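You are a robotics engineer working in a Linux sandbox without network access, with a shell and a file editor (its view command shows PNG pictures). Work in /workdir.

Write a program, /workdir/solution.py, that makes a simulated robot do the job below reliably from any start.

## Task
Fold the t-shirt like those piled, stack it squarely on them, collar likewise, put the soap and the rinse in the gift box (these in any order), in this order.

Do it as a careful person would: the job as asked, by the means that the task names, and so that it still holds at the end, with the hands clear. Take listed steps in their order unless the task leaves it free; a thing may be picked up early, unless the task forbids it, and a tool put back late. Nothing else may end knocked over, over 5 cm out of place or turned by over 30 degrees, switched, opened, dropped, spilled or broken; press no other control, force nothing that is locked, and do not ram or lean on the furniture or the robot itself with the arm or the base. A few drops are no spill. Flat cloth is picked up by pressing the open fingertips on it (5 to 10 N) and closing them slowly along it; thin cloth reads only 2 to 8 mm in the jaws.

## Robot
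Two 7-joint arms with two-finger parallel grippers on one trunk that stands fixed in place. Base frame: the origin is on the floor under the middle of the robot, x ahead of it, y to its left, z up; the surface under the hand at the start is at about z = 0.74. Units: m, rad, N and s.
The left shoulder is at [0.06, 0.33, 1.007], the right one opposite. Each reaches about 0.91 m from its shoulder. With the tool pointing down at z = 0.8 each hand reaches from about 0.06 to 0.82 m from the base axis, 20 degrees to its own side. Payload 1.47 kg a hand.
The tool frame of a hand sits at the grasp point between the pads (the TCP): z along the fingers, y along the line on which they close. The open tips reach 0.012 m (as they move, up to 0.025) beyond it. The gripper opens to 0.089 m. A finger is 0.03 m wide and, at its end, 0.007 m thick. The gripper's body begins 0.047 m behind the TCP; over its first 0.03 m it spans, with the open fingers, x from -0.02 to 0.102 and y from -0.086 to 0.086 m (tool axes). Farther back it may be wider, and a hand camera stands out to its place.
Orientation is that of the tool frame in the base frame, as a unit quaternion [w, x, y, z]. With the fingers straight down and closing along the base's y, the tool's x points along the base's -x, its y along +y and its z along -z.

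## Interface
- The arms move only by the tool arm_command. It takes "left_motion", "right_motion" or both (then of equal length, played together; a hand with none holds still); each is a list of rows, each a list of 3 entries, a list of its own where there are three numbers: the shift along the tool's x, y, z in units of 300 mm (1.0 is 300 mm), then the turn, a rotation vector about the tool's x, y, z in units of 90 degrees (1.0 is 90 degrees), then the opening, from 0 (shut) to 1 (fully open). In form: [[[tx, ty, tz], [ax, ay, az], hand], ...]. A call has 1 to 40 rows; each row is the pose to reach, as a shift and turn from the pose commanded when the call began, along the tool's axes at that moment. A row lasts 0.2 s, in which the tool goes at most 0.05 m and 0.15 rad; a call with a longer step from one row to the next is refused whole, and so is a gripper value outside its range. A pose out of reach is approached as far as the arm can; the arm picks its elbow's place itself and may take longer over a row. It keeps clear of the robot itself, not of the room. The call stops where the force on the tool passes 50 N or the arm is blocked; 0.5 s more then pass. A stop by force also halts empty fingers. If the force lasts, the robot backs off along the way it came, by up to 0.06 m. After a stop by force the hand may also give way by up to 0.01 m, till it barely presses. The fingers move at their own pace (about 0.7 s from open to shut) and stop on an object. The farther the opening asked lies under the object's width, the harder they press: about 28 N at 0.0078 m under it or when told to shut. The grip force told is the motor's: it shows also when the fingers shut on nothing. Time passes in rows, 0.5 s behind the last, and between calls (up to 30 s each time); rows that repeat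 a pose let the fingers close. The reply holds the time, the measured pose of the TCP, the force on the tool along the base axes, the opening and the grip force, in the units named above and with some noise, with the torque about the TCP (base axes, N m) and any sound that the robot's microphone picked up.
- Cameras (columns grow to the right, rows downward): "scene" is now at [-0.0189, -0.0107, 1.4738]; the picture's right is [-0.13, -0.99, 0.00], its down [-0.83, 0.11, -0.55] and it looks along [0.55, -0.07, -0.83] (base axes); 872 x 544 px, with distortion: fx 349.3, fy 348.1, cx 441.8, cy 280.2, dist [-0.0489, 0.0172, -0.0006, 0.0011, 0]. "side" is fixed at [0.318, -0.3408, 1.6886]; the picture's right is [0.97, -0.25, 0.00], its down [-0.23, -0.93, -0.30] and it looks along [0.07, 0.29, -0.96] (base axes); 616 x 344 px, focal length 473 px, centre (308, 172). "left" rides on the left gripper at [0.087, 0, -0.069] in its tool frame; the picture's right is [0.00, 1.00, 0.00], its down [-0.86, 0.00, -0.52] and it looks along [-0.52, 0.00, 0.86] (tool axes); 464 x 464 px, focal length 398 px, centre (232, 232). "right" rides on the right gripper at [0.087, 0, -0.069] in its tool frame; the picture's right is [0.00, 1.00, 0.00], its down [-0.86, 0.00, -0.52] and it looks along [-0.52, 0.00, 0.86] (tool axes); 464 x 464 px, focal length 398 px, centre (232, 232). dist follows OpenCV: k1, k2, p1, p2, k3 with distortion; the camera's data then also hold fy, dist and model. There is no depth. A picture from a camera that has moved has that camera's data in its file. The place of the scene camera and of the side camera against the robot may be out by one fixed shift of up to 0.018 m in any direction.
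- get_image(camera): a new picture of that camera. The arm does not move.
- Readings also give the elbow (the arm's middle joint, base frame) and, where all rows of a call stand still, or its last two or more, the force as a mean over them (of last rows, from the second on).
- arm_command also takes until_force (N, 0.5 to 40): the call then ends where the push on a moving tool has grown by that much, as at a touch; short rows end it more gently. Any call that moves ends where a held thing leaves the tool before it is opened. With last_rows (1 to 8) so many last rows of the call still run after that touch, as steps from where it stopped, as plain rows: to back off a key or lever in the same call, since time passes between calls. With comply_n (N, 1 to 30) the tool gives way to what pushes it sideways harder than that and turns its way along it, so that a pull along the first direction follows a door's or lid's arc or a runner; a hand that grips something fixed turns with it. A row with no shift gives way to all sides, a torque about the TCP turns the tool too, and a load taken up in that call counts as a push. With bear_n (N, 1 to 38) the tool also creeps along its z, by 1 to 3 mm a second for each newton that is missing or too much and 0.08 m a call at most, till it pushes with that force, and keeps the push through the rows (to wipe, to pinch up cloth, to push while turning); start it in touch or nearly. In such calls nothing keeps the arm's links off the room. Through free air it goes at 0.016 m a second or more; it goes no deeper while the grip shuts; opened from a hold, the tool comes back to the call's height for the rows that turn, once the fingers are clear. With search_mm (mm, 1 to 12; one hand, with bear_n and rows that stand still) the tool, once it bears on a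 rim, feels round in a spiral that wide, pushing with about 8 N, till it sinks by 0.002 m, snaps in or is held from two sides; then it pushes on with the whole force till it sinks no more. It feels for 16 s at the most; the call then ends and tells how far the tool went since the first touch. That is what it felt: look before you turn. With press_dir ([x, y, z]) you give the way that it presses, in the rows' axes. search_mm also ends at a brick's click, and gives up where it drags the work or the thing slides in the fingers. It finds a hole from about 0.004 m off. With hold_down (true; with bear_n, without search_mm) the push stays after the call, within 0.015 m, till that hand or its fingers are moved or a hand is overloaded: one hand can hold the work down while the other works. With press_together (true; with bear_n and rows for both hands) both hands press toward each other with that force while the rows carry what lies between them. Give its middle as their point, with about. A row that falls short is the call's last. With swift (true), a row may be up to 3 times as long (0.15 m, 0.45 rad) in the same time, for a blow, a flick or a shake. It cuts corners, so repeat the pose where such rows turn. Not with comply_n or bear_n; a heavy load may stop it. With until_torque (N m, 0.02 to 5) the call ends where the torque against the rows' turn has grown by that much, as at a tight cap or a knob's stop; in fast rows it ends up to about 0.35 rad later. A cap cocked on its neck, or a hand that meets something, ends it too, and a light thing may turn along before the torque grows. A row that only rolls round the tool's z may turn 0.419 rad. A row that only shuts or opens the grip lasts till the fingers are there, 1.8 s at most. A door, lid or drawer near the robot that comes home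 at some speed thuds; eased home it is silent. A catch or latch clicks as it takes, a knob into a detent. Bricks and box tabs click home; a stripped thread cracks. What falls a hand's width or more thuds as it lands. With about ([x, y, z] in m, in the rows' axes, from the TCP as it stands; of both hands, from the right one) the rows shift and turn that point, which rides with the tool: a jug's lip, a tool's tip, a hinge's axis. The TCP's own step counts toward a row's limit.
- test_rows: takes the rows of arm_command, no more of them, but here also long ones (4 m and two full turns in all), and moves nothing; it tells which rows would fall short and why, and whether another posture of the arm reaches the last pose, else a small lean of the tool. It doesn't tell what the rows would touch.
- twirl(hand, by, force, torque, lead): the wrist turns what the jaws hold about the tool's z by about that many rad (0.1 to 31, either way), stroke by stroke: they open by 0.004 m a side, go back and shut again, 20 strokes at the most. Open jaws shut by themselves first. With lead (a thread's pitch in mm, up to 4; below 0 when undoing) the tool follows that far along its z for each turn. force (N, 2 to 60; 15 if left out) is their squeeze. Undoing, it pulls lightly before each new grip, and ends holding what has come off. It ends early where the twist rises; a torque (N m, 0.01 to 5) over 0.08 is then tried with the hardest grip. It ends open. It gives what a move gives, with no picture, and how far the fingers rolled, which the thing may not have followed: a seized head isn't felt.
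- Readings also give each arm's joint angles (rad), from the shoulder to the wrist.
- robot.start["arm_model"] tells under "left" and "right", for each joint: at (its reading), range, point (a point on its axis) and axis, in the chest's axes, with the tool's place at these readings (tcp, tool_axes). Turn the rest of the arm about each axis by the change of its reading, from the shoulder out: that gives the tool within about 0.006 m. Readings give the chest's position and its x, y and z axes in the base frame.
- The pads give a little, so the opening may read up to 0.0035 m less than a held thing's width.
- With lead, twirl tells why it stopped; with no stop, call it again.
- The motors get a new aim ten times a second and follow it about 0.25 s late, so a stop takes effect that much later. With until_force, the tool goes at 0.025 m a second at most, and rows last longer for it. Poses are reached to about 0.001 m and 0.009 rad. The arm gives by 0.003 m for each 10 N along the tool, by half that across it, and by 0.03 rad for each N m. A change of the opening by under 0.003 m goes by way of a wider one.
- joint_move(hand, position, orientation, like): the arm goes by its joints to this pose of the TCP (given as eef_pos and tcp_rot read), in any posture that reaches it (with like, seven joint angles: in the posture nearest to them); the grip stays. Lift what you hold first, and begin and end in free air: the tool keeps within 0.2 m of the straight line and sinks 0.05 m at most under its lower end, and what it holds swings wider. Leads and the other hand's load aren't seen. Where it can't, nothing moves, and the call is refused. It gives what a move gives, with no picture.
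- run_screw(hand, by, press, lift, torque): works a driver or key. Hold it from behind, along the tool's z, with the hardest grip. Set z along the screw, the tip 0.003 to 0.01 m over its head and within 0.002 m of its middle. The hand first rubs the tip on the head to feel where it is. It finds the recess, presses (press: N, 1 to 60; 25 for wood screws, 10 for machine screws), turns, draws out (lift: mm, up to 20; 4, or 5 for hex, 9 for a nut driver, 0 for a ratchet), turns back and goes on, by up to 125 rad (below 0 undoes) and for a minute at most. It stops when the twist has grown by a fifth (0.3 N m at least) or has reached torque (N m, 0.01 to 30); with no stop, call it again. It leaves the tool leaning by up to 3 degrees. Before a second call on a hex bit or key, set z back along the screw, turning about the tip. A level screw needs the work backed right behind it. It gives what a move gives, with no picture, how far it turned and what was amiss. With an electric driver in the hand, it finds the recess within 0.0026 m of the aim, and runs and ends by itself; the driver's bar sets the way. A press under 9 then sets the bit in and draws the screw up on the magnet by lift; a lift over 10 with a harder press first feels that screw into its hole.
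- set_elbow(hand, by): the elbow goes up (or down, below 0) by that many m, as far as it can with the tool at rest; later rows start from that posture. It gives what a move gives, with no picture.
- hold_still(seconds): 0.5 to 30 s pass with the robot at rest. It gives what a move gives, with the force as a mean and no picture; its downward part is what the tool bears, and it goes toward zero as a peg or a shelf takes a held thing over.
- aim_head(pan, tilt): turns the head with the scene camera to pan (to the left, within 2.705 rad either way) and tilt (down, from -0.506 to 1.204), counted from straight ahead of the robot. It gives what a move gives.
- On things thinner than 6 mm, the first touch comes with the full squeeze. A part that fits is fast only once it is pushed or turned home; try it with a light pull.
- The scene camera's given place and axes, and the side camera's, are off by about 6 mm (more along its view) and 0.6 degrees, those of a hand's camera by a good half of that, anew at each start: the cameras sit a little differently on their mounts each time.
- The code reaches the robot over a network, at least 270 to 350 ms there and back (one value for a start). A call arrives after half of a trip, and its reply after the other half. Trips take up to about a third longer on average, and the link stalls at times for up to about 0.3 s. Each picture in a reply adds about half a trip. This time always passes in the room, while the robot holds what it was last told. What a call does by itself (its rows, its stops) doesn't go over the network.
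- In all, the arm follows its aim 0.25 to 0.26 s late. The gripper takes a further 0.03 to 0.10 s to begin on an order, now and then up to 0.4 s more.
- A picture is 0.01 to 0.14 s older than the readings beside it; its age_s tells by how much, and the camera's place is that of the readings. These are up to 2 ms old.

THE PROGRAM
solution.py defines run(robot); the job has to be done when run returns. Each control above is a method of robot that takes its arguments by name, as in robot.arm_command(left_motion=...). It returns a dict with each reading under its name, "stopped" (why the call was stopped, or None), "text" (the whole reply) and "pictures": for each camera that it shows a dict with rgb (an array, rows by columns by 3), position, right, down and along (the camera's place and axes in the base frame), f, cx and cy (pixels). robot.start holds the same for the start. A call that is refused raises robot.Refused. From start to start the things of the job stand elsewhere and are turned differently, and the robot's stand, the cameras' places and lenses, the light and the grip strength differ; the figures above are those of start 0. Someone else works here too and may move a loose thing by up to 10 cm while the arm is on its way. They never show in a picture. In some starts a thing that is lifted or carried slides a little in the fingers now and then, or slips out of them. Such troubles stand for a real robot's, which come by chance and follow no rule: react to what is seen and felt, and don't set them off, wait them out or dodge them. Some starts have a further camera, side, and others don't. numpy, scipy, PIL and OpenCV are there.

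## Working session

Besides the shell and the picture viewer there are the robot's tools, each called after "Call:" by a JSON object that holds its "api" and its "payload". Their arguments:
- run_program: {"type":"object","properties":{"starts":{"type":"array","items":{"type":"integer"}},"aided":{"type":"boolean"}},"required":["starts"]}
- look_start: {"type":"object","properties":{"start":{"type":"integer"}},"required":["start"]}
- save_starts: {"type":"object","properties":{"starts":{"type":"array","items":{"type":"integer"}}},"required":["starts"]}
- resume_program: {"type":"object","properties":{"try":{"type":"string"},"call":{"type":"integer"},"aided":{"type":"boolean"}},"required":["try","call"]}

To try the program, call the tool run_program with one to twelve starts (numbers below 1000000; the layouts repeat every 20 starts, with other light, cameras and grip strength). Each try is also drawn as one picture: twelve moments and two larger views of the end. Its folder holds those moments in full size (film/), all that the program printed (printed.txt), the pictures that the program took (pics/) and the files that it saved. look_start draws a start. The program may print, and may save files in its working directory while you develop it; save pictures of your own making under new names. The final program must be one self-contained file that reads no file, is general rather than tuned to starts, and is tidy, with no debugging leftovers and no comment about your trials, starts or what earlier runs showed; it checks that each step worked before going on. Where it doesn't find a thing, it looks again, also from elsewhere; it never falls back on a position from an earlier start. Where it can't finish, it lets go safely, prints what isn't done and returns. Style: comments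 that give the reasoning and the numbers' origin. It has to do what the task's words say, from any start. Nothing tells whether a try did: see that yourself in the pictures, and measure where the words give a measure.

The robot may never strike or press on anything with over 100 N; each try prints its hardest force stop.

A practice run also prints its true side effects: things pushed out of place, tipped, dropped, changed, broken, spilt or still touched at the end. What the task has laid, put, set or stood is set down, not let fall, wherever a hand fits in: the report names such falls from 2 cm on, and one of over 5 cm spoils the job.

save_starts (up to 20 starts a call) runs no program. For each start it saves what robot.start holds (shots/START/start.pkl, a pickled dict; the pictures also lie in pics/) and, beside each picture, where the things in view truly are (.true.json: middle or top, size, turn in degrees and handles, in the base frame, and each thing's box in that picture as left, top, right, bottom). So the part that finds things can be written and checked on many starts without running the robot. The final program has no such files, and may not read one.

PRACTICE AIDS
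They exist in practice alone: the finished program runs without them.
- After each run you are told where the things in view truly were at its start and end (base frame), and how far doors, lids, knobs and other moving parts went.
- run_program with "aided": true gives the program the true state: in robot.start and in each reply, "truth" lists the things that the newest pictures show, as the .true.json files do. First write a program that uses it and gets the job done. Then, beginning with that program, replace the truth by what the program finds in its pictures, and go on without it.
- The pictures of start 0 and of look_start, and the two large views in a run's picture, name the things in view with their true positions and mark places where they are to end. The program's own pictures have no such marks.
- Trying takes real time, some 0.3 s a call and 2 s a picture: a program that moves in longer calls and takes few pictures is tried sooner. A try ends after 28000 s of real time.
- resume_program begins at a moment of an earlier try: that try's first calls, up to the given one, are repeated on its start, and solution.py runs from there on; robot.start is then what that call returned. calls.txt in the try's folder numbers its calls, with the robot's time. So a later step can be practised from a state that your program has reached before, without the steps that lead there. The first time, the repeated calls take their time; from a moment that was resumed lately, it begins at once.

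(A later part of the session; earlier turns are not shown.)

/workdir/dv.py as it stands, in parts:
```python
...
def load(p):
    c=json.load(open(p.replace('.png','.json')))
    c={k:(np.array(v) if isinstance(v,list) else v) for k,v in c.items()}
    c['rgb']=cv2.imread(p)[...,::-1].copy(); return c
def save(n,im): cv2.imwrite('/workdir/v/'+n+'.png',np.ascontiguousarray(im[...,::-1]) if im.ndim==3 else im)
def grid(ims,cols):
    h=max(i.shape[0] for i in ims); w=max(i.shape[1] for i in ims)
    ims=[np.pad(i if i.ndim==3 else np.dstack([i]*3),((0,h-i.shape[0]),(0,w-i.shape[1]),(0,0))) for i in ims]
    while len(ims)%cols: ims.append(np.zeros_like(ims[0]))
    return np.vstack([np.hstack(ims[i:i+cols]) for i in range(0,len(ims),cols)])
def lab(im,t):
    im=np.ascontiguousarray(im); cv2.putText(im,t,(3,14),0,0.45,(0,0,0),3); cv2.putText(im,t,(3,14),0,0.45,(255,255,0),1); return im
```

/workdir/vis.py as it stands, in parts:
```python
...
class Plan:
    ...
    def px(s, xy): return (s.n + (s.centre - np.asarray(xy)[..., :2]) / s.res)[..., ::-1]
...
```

```bash
cd /workdir; cat vis.py; cat dv.py; cat runs/005_start6/solution.py
```

```text
import math
import numpy as np, cv2
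from scipy.optimize import minimize
from lib import project, rays, onplane, unit, TABLE

MAT_RGB = np.array([72., 110., 90.])
PITCH = 0.109
DYE = np.array([[.39,.53],[.34,.53],[.33,.54],[.32,.55],[.31,.58],[.31,.63],[.30,.67],[.30,.70],
                [.31,.75],[.32,.80],[.41,.86],[.69,.95],[.91,1.01],[.94,.89],[.81,.63],[.58,.53]])
HALF_W, HEM_V, NECK_V = 0.162, -0.274, 0.160
SIDE = [(0, 0.158), (0.035, 0.160), (0.05, 0.170), (0.06, 0.160), (0.16, 0.122), (0.25, 0.068), (0.208, -0.012), (HALF_W, 0.0), (HALF_W, HEM_V)]
OUTLINE = np.array(SIDE + [(-u, v) for u, v in SIDE[::-1]])
BACK, FRONT = 1, -1

def disk(r): return cv2.getStructuringElement(cv2.MORPH_ELLIPSE, (2*int(r)+1,)*2)
def grow(m, r): return cv2.dilate(m.astype(np.uint8), disk(r)) > 0
def opened(m, r): return cv2.morphologyEx(m.astype(np.uint8), cv2.MORPH_OPEN, disk(r)) > 0
def closed(m, r): return cv2.morphologyEx(m.astype(np.uint8), cv2.MORPH_CLOSE, disk(r)) > 0
def filled(m):
    out = np.zeros(m.shape, np.uint8)
    cv2.drawContours(out, cv2.findContours(m.astype(np.uint8), cv2.RETR_EXTERNAL, cv2.CHAIN_APPROX_NONE)[0], -1, 1, -1)
    return out > 0
def blobs(m):
    n, lab, st, _ = cv2.connectedComponentsWithStats(m.astype(np.uint8))
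    return [lab == i for i in 1 + np.argsort(-st[1:, cv2.CC_STAT_AREA])[:12]]
def greenish(rgb):
    r, g, b = np.moveaxis(rgb.astype(np.float32), -1, 0)
    return (g > 1.15 * r) & (g > 1.06 * b) & (g > 30)
def white_balance(rgb):
    m = opened(greenish(rgb), 1)
    return MAT_RGB / np.median(rgb[m], axis=0) if m.sum() > 2000 else None

class Plan:
    """A picture redrawn on a plane."""
    def __init__(s, cam, gain, centre, half, z=TABLE+0.004, res=0.002, axes=None):
        s.cam, s.res, s.centre, s.z = cam, res, np.array(centre[:2], float), z
        s.n = int(round(half / res))
        k = np.arange(-s.n, s.n + 1)
        s.grid = s.centre - res * np.stack(np.meshgrid(k, k, indexing='ij'), -1)
        pts = np.dstack([s.grid, np.full(s.grid.shape[:2], z)])
        uv = project(cam, pts).astype(np.float32) - 0.5
        img = cv2.GaussianBlur(cam['rgb'], (0, 0), 0.6).astype(np.float32)
        s.rgb = cv2.remap(img, uv[..., 0], uv[..., 1], cv2.INTER_LINEAR) * gain.astype(np.float32)
        s.seen = s.rgb.max(2) > 42
        b = s.rgb[..., 2] + 1
        s.rb, s.gb = s.rgb[..., 0] / b, s.rgb[..., 1] / b
    def px(s, xy): return (s.n + (s.centre - np.asarray(xy)[..., :2]) / s.res)[..., ::-1]
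    def xy(s, px): return s.centre - (np.asarray(px)[..., ::-1] - s.n) * s.res
    def paint(s, poly):
        m = np.zeros(s.seen.shape, np.uint8)
        cv2.fillPoly(m, [np.round(s.px(poly) * 8).astype(np.int32)], 1, shift=3); return m > 0
    def dyed(s):
        dye = opened(s.seen & (s.gb < 0.95) & (s.rb < 1.15) & (s.rb + s.gb < 1.8), 1)
        white = (s.rb > 0.3) & (s.rb < 1.12) & (s.gb < 1.1) & (s.rgb[..., 2] > 150 + 35 * (s.rb > 1.0))
        return filled(closed(dye | (white & grow(dye, 0.016 / s.res)), 1))
    def embed(s, cloth, blur=0.003):
        e = features(cloth, np.clip(s.rb, 0.25, 1.0), np.clip(s.gb, 0.48, 1.02))
        return cv2.GaussianBlur(e, (0, 0), blur / s.res)

def features(cloth, rb, gb):
    c = cloth.astype(np.float32)
    return np.dstack([c, c * (rb - 0.45) * 1.3, c * (gb - 0.68) * 2.6]).astype(np.float32)
def print_colour(u, v):
    ph = (np.hypot(u, v) / PITCH - np.arctan2(v, u) / (2 * np.pi)) * len(DYE)
    return [np.interp(ph, np.arange(len(DYE)), DYE[:, k], period=len(DYE)) for k in (0, 1)]

class Pose:
    def __init__(s, origin, angle, face, misfit=0.0):
        s.origin, s.angle, s.face, s.misfit = np.array(origin), angle, face, misfit
        s.ev = np.array([math.cos(angle), math.sin(angle)]); s.eu = face * np.array([s.ev[1], -s.ev[0]])
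    def at(s, uv): uv = np.asarray(uv, float); return s.origin + uv[..., :1] * s.eu + uv[..., 1:] * s.ev
    def uv(s, xy): d = np.asarray(xy)[..., :2] - s.origin; return np.stack([d @ s.eu, d @ s.ev], -1)
    def __repr__(s): return f'Pose({np.round(s.origin,4).tolist()},{math.degrees(s.angle):.1f},{s.face},misfit {s.misfit:.3f})'

class Patch:
    """A part of the shirt as it should look, with weights."""
    RES = 0.004
    def __init__(s, anchor, reach, weight, outline=OUTLINE):
        s.anchor = np.array(anchor, float); s.n = int(reach / s.RES)
        k = np.arange(-s.n, s.n + 1) * s.RES
        u, v = np.meshgrid(s.anchor[0] + k, s.anchor[1] - k)
        m = np.zeros((u.shape[0] * 4,) * 2, np.uint8)
        cv2.fillPoly(m, [np.round(((outline - s.anchor) * [1, -1] / s.RES + s.n) * 4 + 1.5).astype(np.int32)], 255)
        inside = cv2.resize(m, u.shape, interpolation=cv2.INTER_AREA) / 255
        s.look = cv2.GaussianBlur(features(inside, *print_colour(u, v)), (0, 0), 0.7)
        w = weight(u, v) * grow(inside > 0.5, 5) * (np.hypot(u - s.anchor[0], v - s.anchor[1]) < reach)
        s.w = (w / w.sum()).astype(np.float32); s.uv = np.dstack([u, v])
    def pose(s, anchor_xy, angle, face, misfit=0.0):
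        p = Pose(anchor_xy, angle, face); return Pose(p.at(-s.anchor), angle, face, misfit)
    def misfit(s, plan, emb, pose):
        px = plan.px(pose.at(s.uv)).astype(np.float32)
        got = cv2.remap(emb, px[..., 0], px[..., 1], cv2.INTER_LINEAR)
        return float((((got - s.look) ** 2).sum(2) * s.w).sum())
    def refine(s, plan, emb, pose):
        a = pose.at(s.anchor)
        make = lambda x: s.pose(a + 0.01 * x[:2], pose.angle + 0.1 * x[2], pose.face)
        r = minimize(lambda x: s.misfit(plan, emb, make(x)), np.zeros(3), method='Nelder-Mead',
                     options=dict(initial_simplex=np.vstack([np.zeros(3), 0.5 * np.eye(3)]), xatol=0.03, fatol=1e-4))
        out = make(r.x); out.misfit = r.fun; return out
    def find(s, plan, emb, faces=(BACK, FRONT), step=10):
        k = int(round(s.RES / plan.res)); n = s.n
        small = cv2.copyMakeBorder(emb[::k, ::k], n, n, n, n, cv2.BORDER_CONSTANT)
        img = np.dstack([small, (small ** 2).sum(2)])
        tpl = np.dstack([-2 * s.look * s.w[..., None], s.w]); out = []
        for face in faces:
            best = None
            for deg in range(0, 360, step):
                t = cv2.warpAffine(tpl[:, ::face], cv2.getRotationMatrix2D((n, n), deg, 1), tpl.shape[:2])
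                lo, _, at, _ = cv2.minMaxLoc(cv2.matchTemplate(img, t, cv2.TM_CCORR))
                if best is None or lo < best[0]: best = lo, at, deg
            out.append(s.refine(plan, emb, s.pose(plan.xy(np.array(best[1]) * k), math.radians(best[2]), face)))
        return sorted(out, key=lambda p: p.misfit)

def bell(c, sigma): return lambda u, v: np.exp(-((u - c[0]) ** 2 + (v - c[1]) ** 2) / (2 * sigma ** 2))
BODY = Patch((0, -0.05), 0.30, lambda u, v: 1.0 * ((np.abs(u) < HALF_W - 0.01) | (v < -0.03)))
SKIRT = Patch((0, -0.21), 0.21, lambda u, v: np.clip((-0.10 - v) / 0.08, 0, 1))

def contour(plan, mask):
    c = max(cv2.findContours(mask.astype(np.uint8), cv2.RETR_EXTERNAL, cv2.CHAIN_APPROX_NONE)[0], key=len)
    return plan.xy(c[:, 0].astype(float))
def tips(plan, mask):
    """(point, inward direction, share of a small disk that is cloth)"""
    pts = contour(plan, mask); px = plan.px(pts).round().astype(int); m = mask.astype(np.float32)
    share = sum(cv2.filter2D(m, -1, disk(r / plan.res) / disk(r / plan.res).sum())[px[:, 1], px[:, 0]] for r in (0.010, 0.024)) / 2
    out = []; cloth = plan.grid[mask]
    for i in np.argsort(share):
        if share[i] > 0.46 and len(out) >= 4: break
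        if all(np.linalg.norm(pts[i] - o[0]) > 0.03 for o in out):
            near = cloth[np.linalg.norm(cloth - pts[i], axis=1) < 0.025]
            out.append((pts[i], unit(near.mean(0) - pts[i]), float(share[i])))
    return out
def hem_corners(plan, mask, pose):
    """for each end of the hem: (corner, direction along the hem inward, direction up the body)"""
    pts = contour(plan, mask); uv = pose.uv(pts); out = []
    for k in (-1, 1):
        i = int(np.argmax(np.where(uv[:, 1] < -0.12, k * uv[:, 0] - 1.3 * uv[:, 1], -9)))
        d = np.linalg.norm(pts - pts[i], axis=1); rel = uv - uv[i]
        hem = (d < 0.07) & (d > 0.012) & (-k * rel[:, 0] > np.abs(rel[:, 1]))
        along = unit(pts[hem].mean(0) - pts[i]) if hem.any() else -k * pose.eu
        along = unit(along - k * pose.eu)
        up = np.array([along[1], -along[0]]); up *= np.sign(up @ pose.ev)
        out.append((pts[i], along, up))
    return out
import json,glob,sys,os,pickle
from lib import *
def load(p):
    c=json.load(open(p.replace('.png','.json')))
    c={k:(np.array(v) if isinstance(v,list) else v) for k,v in c.items()}
    c['rgb']=cv2.imread(p)[...,::-1].copy(); return c
def save(n,im): cv2.imwrite('/workdir/v/'+n+'.png',np.ascontiguousarray(im[...,::-1]) if im.ndim==3 else im)
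def grid(ims,cols):
    h=max(i.shape[0] for i in ims); w=max(i.shape[1] for i in ims)
    ims=[np.pad(i if i.ndim==3 else np.dstack([i]*3),((0,h-i.shape[0]),(0,w-i.shape[1]),(0,0))) for i in ims]
    while len(ims)%cols: ims.append(np.zeros_like(ims[0]))
    return np.vstack([np.hstack(ims[i:i+cols]) for i in range(0,len(ims),cols)])
def lab(im,t):
    im=np.ascontiguousarray(im); cv2.putText(im,t,(3,14),0,0.45,(0,0,0),3); cv2.putText(im,t,(3,14),0,0.45,(255,255,0),1); return im
import os,sys,itertools
sys.path.insert(0,'/workdir')
from lib import *
N=int(os.getcwd().split('start')[-1].split('_')[0])
V=N//20
H=('left','right')
def pick_yaws(b,pts,refs=None):
    best=None
    for ks in itertools.product(range(-3,6),repeat=len(pts)):
        Y={h:pts[h][1]+k*math.pi for h,k in zip(pts,ks)}
        if any(abs(Y[h]-b.mid(h,pts[h][0]))>2.6 for h in pts): continue
        c=sum(abs(Y[h]-(refs or {}).get(h,b.mid(h,pts[h][0]))) for h in pts)
        if len(pts)==2:
            g=hand_gap(*[hand_balls([*pts[h][0],0.77],Y[h]) for h in pts]); c+=max(0,0.02-g)*500
        if best is None or c<best[0]: best=c,Y
    return best[1]
def pinch(b,pts,gap=0.045,force=6,mode=0,refs=None):
    g=gap/0.089; Y=pick_yaws(b,pts,refs)
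    b.mv({h:dict(p=[*p,0.87],yaw=Y[h],lean=lean_for(h,[*p,0.76]),g=g) for h,(p,y) in pts.items()},tag='over',swift=True,step=0.07,turn=0.3)
    b.mv({h:dict(z=0.746+tip(gap)+0.004) for h in pts},tag='down')
    if mode==0:
        b.mv({**{h:dict() for h in pts},'n':4},{**{h:dict(g=0) for h in pts},'n':1},bear_n=force,tag='bearclose')
    elif mode==1:
        b.mv({**{h:dict() for h in pts},'n':4},bear_n=force,tag='bear')
        b.mv({**{h:dict(g=0,d=[0,0,0.003]) for h in pts},'n':6},tag='close')
    else:
        b.mv({**{h:dict(z=0.7425+tip(gap)) for h in pts},'n':2},{**{h:dict(g=0,d=[0,0,0.002]) for h in pts},'n':6},{**{h:dict(d=[0,0,0.001]) for h in pts},'n':2},tag='openloop')
def lay(b,yc,half,x0,x1,Lh,style):
    def w(x,z,**k): return dict(left=dict(p=[x,yc+half,z],lean=lean_for('left',[x,yc+half,z])),right=dict(p=[x,yc-half,z],lean=lean_for('right',[x,yc-half,z])),**k)
    s=np.sign(x1-x0); top=0.765+Lh+0.02
    if style==0:
        b.mv(w(x0,top),tag='start'); b.truth()
        b.mv(w(x0+s*0.08,top-0.05),w(x1-s*0.08,0.80),w(x1,0.775),tag='lay')
    elif style==1:
        b.mv(w(x0+s*0.25,top),tag='start'); b.truth()
        b.mv(w(x0+s*0.02,top+0.03,step=0.12),w(x0+s*0.04,top-0.02,step=0.1),w(x0+s*0.2,0.86,step=0.12),w(x1,0.775,step=0.05),tag='fling',swift=True,turn=0.4)
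    b.mv(dict(left=dict(g=0.5,d=[0,0,0.002]),right=dict(g=0.5,d=[0,0,0.002]),n=3),dict(left=dict(z=0.87),right=dict(z=0.87)),tag='release')
def park(b):
    b.mv(dict(left=dict(p=[0.42,0.38,1.0],lean=(0,0)),right=dict(p=[0.42,-0.38,1.0],lean=(0,0))),tag='park',swift=True,step=0.08,turn=0.3)
def stretch(b,z,yc,half,yaws):
    b.mv(dict(left=dict(z=0.86),right=dict(z=0.86)),dict(left=dict(p=[0.45,yc+half,z],yaw=yaws[0],lean=(0,0)),right=dict(p=[0.45,yc-half,z],yaw=yaws[1],lean=(0,0))),tag='lift')
def run(robot):
    b=B2(robot); b.log('start')
    T=[t for t in robot.start['truth'] if t['name'].startswith('tie')][0]
    c=np.array(T['centre']); C=np.array(T['own_corners']); yc=0.03
    robot.aim_head(pan=0,tilt=0.95)
    b.mv(dict(left=dict(z=1.05,yaw=math.pi),right=dict(z=1.05,yaw=math.pi)),swift=True,turn=0.4,tag='unwind')
    sl=sorted(C[2:],key=lambda p:-p[1]); pts={}
    for h,p in zip(H,sl):
        u=unit((c-p)[:2]); pts[h]=(p[:2]+u*0.015,math.atan2(u[1],u[0]))
    pinch(b,pts,gap=0.04,mode=V%3)
    stretch(b,1.08,yc,0.155,[b.cmd[h][3] for h in H])
    lay(b,yc,0.155,0.62,0.28,0.29,V%2)
    park(b); T=b.truth(); C=np.array(T['own_corners'])[:,:2]
    k=0 if C[0,1]>C[1,1] else 1
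    hl,hr=C[k],C[1-k]; e=unit(hl-hr); n=np.array([e[1],-e[0]]); n*=np.sign(n@(np.array(T['centre'][:2])-hl))
    a=math.atan2(e[1],e[0]); ins=0.02
    da=[0,0,math.pi/4,math.pi/4,math.pi/2,math.pi/2][V]
    P('hem',hl,hr)
    pts=dict(left=(hl-e*ins+n*ins,a+da),right=(hr+e*ins+n*ins,a-da))
    pinch(b,pts,gap=0.04,mode=V%3)
    stretch(b,1.18,yc,0.12,[b.cmd[h][3] for h in H])
    b.mv(dict(left=dict(d=[0,0.04,0]),right=dict(d=[0,-0.04,0])),until_force=2.0,tag='stretch')
    half=(b.pos('left')[1]-b.pos('right')[1])/2-0.003
    if k==1: lay(b,yc,half,0.70,0.25,0.39,V%2)
    else: lay(b,yc,half,0.22,0.68,0.39,V%2)
    park(b); T=b.truth(); c=T['centre']
    b.mv(dict(left=dict(p=[c[0]-0.04,c[1],1.22],yaw=math.pi,lean=(0.54,0),g=1)),tag='look',swift=True,step=0.08,turn=0.3); b.pic('left')
    for dx,dy in((0.1,0.1),(0.1,-0.1),(-0.1,-0.1),(-0.1,0.1)):
        if V>1: break
        b.mv(dict(left=dict(p=[c[0]-0.04+dx,c[1]+dy,1.0])),tag='look',swift=True,step=0.08); b.pic('left')
```

```bash
cd /workdir; ls runs; ls runs/005_start6 runs/005_start6/pics runs/005_start6/film; cat runs/005_start6/log.txt | head -80; cat shots/8/pics/*scene.true.json | head -120
```

```text
002_start1
003_start0
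004_start0
004_start20
004_start24
004_start4
004_start40
004_start44
005_start106
005_start113
005_start13
005_start26
005_start33
005_start46
005_start53
005_start6
005_start66
005_start73
005_start86
005_start93
runs/005_start6:
calls.txt
film
film.png
log.txt
pics
printed.txt
solution.py

runs/005_start6/film:
00_0s.png
01_6s.png
02_14s.png
03_30s.png
04_33s.png
05_41s.png
06_49s.png
07_49s.png
08_57s.png
09_65s.png
10_71s.png
11_73s.png

runs/005_start6/pics:
000_left.json
000_left.png
000_right.json
000_right.png
000_scene.json
000_scene.png
000_side.json
000_side.png
010_scene.json
010_scene.png
015_scene.json
015_scene.png
024_scene.json
024_scene.png
029_scene.json
029_scene.png
031_left.json
031_left.png
034_left.json
034_left.png
036_left.json
036_left.png
039_left.json
039_left.png
041_left.json
041_left.png
[     0s t=0.0] start  l:[0.463, -0.015, 1.107] g=0.0888 F=[-0.8, 0.0, -0.8] r:[0.46, -0.458, 1.094] g=0.0892 F=[0.3, 0.1, -0.2]
[     4s t=3.9] unwind  l:[0.462, -0.015, 1.05] g=0.0888 F=[-0.8, 0.2, -0.8] r:[0.46, -0.458, 1.05] g=0.0892 F=[0.3, -0.4, 0.1]
[     7s t=6.4] over  l:[0.413, 0.101, 0.87] g=0.0395 F=[0.3, -0.1, -0.3] r:[0.5, -0.05, 0.87] g=0.0402 F=[-0.4, 0.3, -0.4]
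[    22s t=7.9] down  l:[0.413, 0.1, 0.773] g=0.0395 F=[0.3, -0.5, 1.3] r:[0.502, -0.048, 0.776] g=0.0402 F=[-0.1, 0.5, 0.6]
[   114s t=11.3] bearclose  l:[0.413, 0.099, 0.768] g=0.0050 F=[-0.7, -0.6, 5.8] r:[0.502, -0.048, 0.771] g=0.0054 F=[0.1, -1.2, 5.5]
[   186s t=14.1] lift  l:[0.451, 0.186, 1.078] g=0.0049 F=[0.4, 0.0, 0.9] r:[0.452, -0.125, 1.077] g=0.0052 F=[0.2, -0.1, -0.2]
[   236s t=16.5] start  l:[0.62, 0.184, 1.072] g=0.0049 F=[0.0, -0.5, -1.7] r:[0.621, -0.125, 1.072] g=0.0056 F=[0.2, -0.6, -0.1]
   shirt {'centre': [0.622, 0.002, 0.966], 'own_corners': [[0.665, -0.093, 0.791], [0.644, 0.144, 0.805], [0.613, 0.197, 1.057], [0.628, -0.14, 1.046]], 'neck': [0.609, 0.01, 0.924], 'lies_open': 0.15, 'top_z': 1.075}
[   348s t=21.1] lay  l:[0.278, 0.184, 0.775] g=0.0049 F=[1.2, -0.3, -0.6] r:[0.277, -0.126, 0.777] g=0.0056 F=[0.7, 0.2, 5.0]
[   497s t=29.9] release  l:[0.28, 0.185, 0.87] g=0.0440 F=[-0.3, 0.1, -0.8] r:[0.281, -0.124, 0.869] g=0.0448 F=[0.3, -0.4, -0.6]
[   500s t=32.4] park  l:[0.42, 0.38, 0.999] g=0.0440 F=[0.4, -0.5, 0.8] r:[0.419, -0.376, 0.998] g=0.0448 F=[0.4, 0.1, -0.3]
   shirt {'centre': [0.352, -0.001, 0.751], 'own_corners': [[0.526, -0.13, 0.745], [0.519, 0.138, 0.751], [0.279, 0.205, 0.753], [0.293, -0.137, 0.769]], 'neck': [0.388, -0.005, 0.742], 'lies_open': 0.55, 'top_z': 0.782}
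hem [0.519 0.138] [ 0.526 -0.13 ]
[   506s t=36.0] over  l:[0.501, 0.12, 0.867] g=0.0396 F=[0.5, 0.2, 0.4] r:[0.503, -0.109, 0.869] g=0.0402 F=[-0.1, 0.8, -0.3]
[   513s t=37.7] down  l:[0.502, 0.12, 0.77] g=0.0396 F=[0.2, 0.0, 0.6] r:[0.502, -0.111, 0.771] g=0.0402 F=[0.3, -0.2, 0.4]
[   558s t=40.9] bearclose  l:[0.503, 0.119, 0.767] g=0.0032 F=[-0.9, -0.4, 5.2] r:[0.504, -0.11, 0.768] g=0.0044 F=[-1.2, 0.3, 5.3]
[   606s t=44.1] lift  l:[0.447, 0.15, 1.179] g=0.0032 F=[-0.1, 0.3, -0.6] r:[0.45, -0.09, 1.177] g=0.0044 F=[0.1, 0.3, 0.3]
[   623s t=45.8] stretch STOP l:[0.448, 0.159, 1.179] g=0.0032 F=[0.2, -1.9, 0.2] r:[0.45, -0.099, 1.177] g=0.0044 F=[0.4, 2.7, -0.8]
   > stopped in row 1 (left hand): the force on the tool changed by as much as was asked; the commanded pose now lies on the row's line, as far along as th
[   656s t=48.5] start  l:[0.7, 0.156, 1.173] g=0.0032 F=[0.1, -0.7, -0.4] r:[0.699, -0.094, 1.174] g=0.0039 F=[1.4, -0.4, -1.7]
   shirt {'centre': [0.713, 0.022, 0.955], 'own_corners': [[0.712, -0.107, 1.148], [0.705, 0.172, 1.161], [0.738, 0.204, 0.835], [0.75, -0.15, 0.848]], 'neck': [0.734, 0.023, 0.76], 'lies_open': 0.13, 'top_z': 1.177}
[   718s t=53.1] lay  l:[0.252, 0.156, 0.773] g=0.0032 F=[1.2, -0.7, 2.0] r:[0.25, -0.096, 0.776] g=0.0039 F=[-0.5, 0.0, 1.0]
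[   745s t=56.6] release  l:[0.251, 0.158, 0.867] g=0.0442 F=[0.5, 0.1, -0.2] r:[0.249, -0.098, 0.87] g=0.0439 F=[-0.3, -0.4, 0.8]
[   758s t=59.3] park  l:[0.422, 0.379, 0.997] g=0.0442 F=[-0.7, -0.9, -0.3] r:[0.425, -0.381, 0.996] g=0.0439 F=[-0.4, 0.3, 1.4]
   shirt {'centre': [0.435, 0.04, 0.746], 'own_corners': [[0.193, -0.032, 0.744], [0.253, 0.197, 0.742], [0.553, 0.248, 0.749], [0.462, -0.141, 0.746]], 'neck': [0.627, 0.005, 0.743], 'lies_open': 0.86, 'top_z': 0.775}
[   763s t=62.8] look  l:[0.396, 0.037, 1.216] g=0.0883 F=[-1.1, -0.1, 0.0] r:[0.425, -0.381, 0.996] g=0.0439 F=[-0.8, 0.4, -0.5]
[   766s t=65.1] look  l:[0.496, 0.14, 1.0] g=0.0883 F=[0.0, 0.4, 0.2] r:[0.425, -0.381, 0.996] g=0.0439 F=[0.3, 0.0, -0.7]
[   769s t=67.8] look  l:[0.499, -0.06, 0.999] g=0.0883 F=[0.0, 0.2, 0.5] r:[0.425, -0.381, 0.997] g=0.0439 F=[-0.6, -0.7, -0.6]
[   772s t=70.6] look  l:[0.299, -0.06, 0.995] g=0.0883 F=[0.3, 0.0, -0.4] r:[0.425, -0.381, 0.996] g=0.0439 F=[-0.6, -0.1, 0.4]
[   775s t=72.8] look  l:[0.298, 0.141, 0.997] g=0.0883 F=[-0.1, -0.2, 0.0] r:[0.425, -0.38, 0.996] g=0.0439 F=[-0.5, -0.7, 0.1]
{"time_s": 0.0, "things": [{"name": "tie-dyed t-shirt", "centre": [0.455, -0.034, 0.772], "corners": [[0.356, 0.01, 0.742], [0.526, -0.134, 0.744], [0.556, -0.085, 0.744], [0.407, 0.083, 0.748]], "top_z": 0.851, "own_corners": [[0.534, -0.03, 0.741], [0.462, -0.038, 0.741], [0.406, 0.064, 0.741], [0.51, -0.111, 0.741]], "lies_open": 0.21, "neck": [0.371, -0.012, 0.745], "box": [293, 244, 400, 350]}, {"name": "soap", "centre": [0.586, -0.302, 0.758], "size": [0.04, 0.062, 0.024], "yaw": -127.0, "tilt": 10, "foot_top_z": [0.74, 0.776], "box": [445, 193, 471, 220]}, {"name": "gift box", "top": [0.332, -0.334, 0.753], "size": [0.119, 0.144], "yaw": -92.0}, {"name": "rinse", "centre":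 [0.398, -0.469, 0.758], "size": [0.036, 0.036, 0.073], "yaw": 174.0, "tilt": 90, "foot_top_z": [0.733, 0.783], "box": [553, 240, 593, 263]}, {"name": "bandana", "centre": [0.586, -0.51, 0.765], "corners": [[0.492, -0.457, 0.747], [0.52, -0.553, 0.772], [0.708, -0.516, 0.741], [0.666, -0.463, 0.741]], "top_z": 0.816, "own_corners": [[0.565, -0.53, 0.741], [0.492, -0.457, 0.747], [0.572, -0.559, 0.765], [0.708, -0.516, 0.741]], "lies_open": 0.17, "box": [510, 150, 580, 222]}, {"name": "gift box", "centre": [0.332, -0.334, 0.766], "size": [0.125, 0.15, 0.035], "yaw": -92.0, "tilt": 0, "foot_top_z": [0.749, 0.784], "box": [480, 250, 573, 344]}, {"name": "gift board", "centre": [0.402, -0.337, 0.744], "size": [0.15, 0.33, 0.009], "yaw": -92.0, "tilt": 0, "foot_top_z": [0.74, 0.749], "box": [447, 203, 570, 358]}]}
```

View /workdir/start0/pics/000_scene.png

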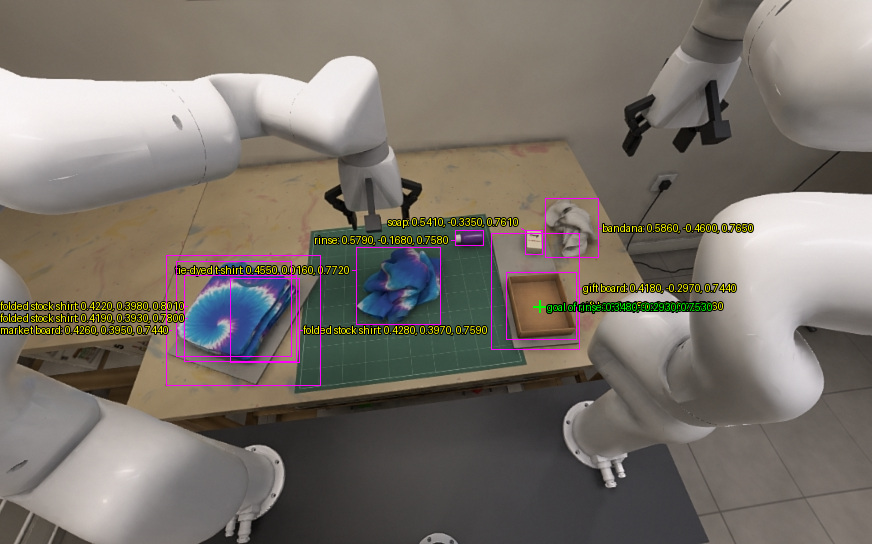

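```bash
cd /workdir; cat > t4.py <<'EOF'
from dv import *
import vis
ims=[]
for s in range(20):
    T={}
    for f in glob.glob(f'shots/{s}/pics/*.true.json'):
        for t in json.load(open(f))['things']:
            k=t['name']+('T' if 'top' in t else '')+(str(round(t['centre'][2],2)) if 'stock' in t['name'] else '')
            T[k]=t
    pickle.dump(T,open(f'shots/{s}/T.pkl','wb'))
    im=np.full((240,400,3),235,np.uint8); px=lambda p:np.round(np.stack([(0.65-np.asarray(p)[...,1])/0.00325,(0.95-np.asarray(p)[...,0])/0.00325],-1)).astype(np.int32)
    edge={16:.35,2:.3,7:.3,9:.3,14:.3,1:.25,3:.25,12:.25,18:.25}.get(s,.2)
    for x in np.arange(0.2,0.95,0.1): cv2.line(im,tuple(px([x,.65])),tuple(px([x,-.65])),(215,215,215))
    for y in np.arange(-0.6,0.65,0.1): cv2.line(im,tuple(px([.1,y])),tuple(px([1,y])),(215,215,215) if abs(y)>0.01 else (150,150,150))
    cv2.line(im,tuple(px([edge,.65])),tuple(px([edge,-.65])),(0,0,0))
    for k,t in sorted(T.items(),key=lambda kt:kt[1].get('centre',[0,0,1])[2]):
        if 'corners' in t: poly=np.array(t['corners'])[:,:2]
        elif 'centre' in t:
            a=math.radians(t['yaw']); R=np.array([[math.cos(a),math.sin(a)],[-math.sin(a),math.cos(a)]])
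            poly=np.array(t['centre'][:2])+(np.array([[1,1],[1,-1],[-1,-1],[-1,1]])*np.array(t['size'][:2])/2)@R
        else: continue
        col=(150,150,150) if 'board' in k else (0,0,255) if 'shirt' in k else (160,90,0) if 'box' in k else (160,0,160) if 'rinse' in k else (200,180,0) if 'soap' in k else (0,160,0)
        cv2.polylines(im,[px(poly)],True,col,2 if k in('soap','rinse') else 1)
    ims.append(lab(im,str(s)))
    print(s,edge,[ (t['centre'][:2],t['yaw']) for k,t in T.items() if k.startswith('folded') and t['centre'][2]>0.79])
save('a',grid(ims,4))
EOF
python t4.py
```

```text
0 0.2 [([0.422, 0.398], -114.0)]
1 0.25 [([0.484, 0.439], -64.0)]
2 0.3 [([0.525, 0.205], -87.0)]
3 0.25 [([0.451, 0.428], -98.0)]
4 0.2 [([0.421, 0.338], -68.0)]
5 0.2 [([0.41, 0.48], -104.0)]
6 0.2 []
7 0.3 []
8 0.2 []
9 0.3 [([0.506, 0.214], -106.0)]
10 0.2 [([0.414, 0.282], -81.0)]
11 0.2 [([0.401, 0.429], -107.0)]
12 0.25 [([0.419, 0.395], -95.0)]
13 0.2 [([0.422, 0.349], -87.0)]
14 0.3 [([0.522, 0.219], -97.0)]
15 0.2 [([0.42, 0.308], -88.0)]
16 0.35 [([0.551, 0.356], -72.0)]
17 0.2 [([0.441, 0.287], -62.0)]
18 0.25 [([0.466, 0.351], -109.0)]
19 0.2 [([0.409, 0.353], -95.0)]
```

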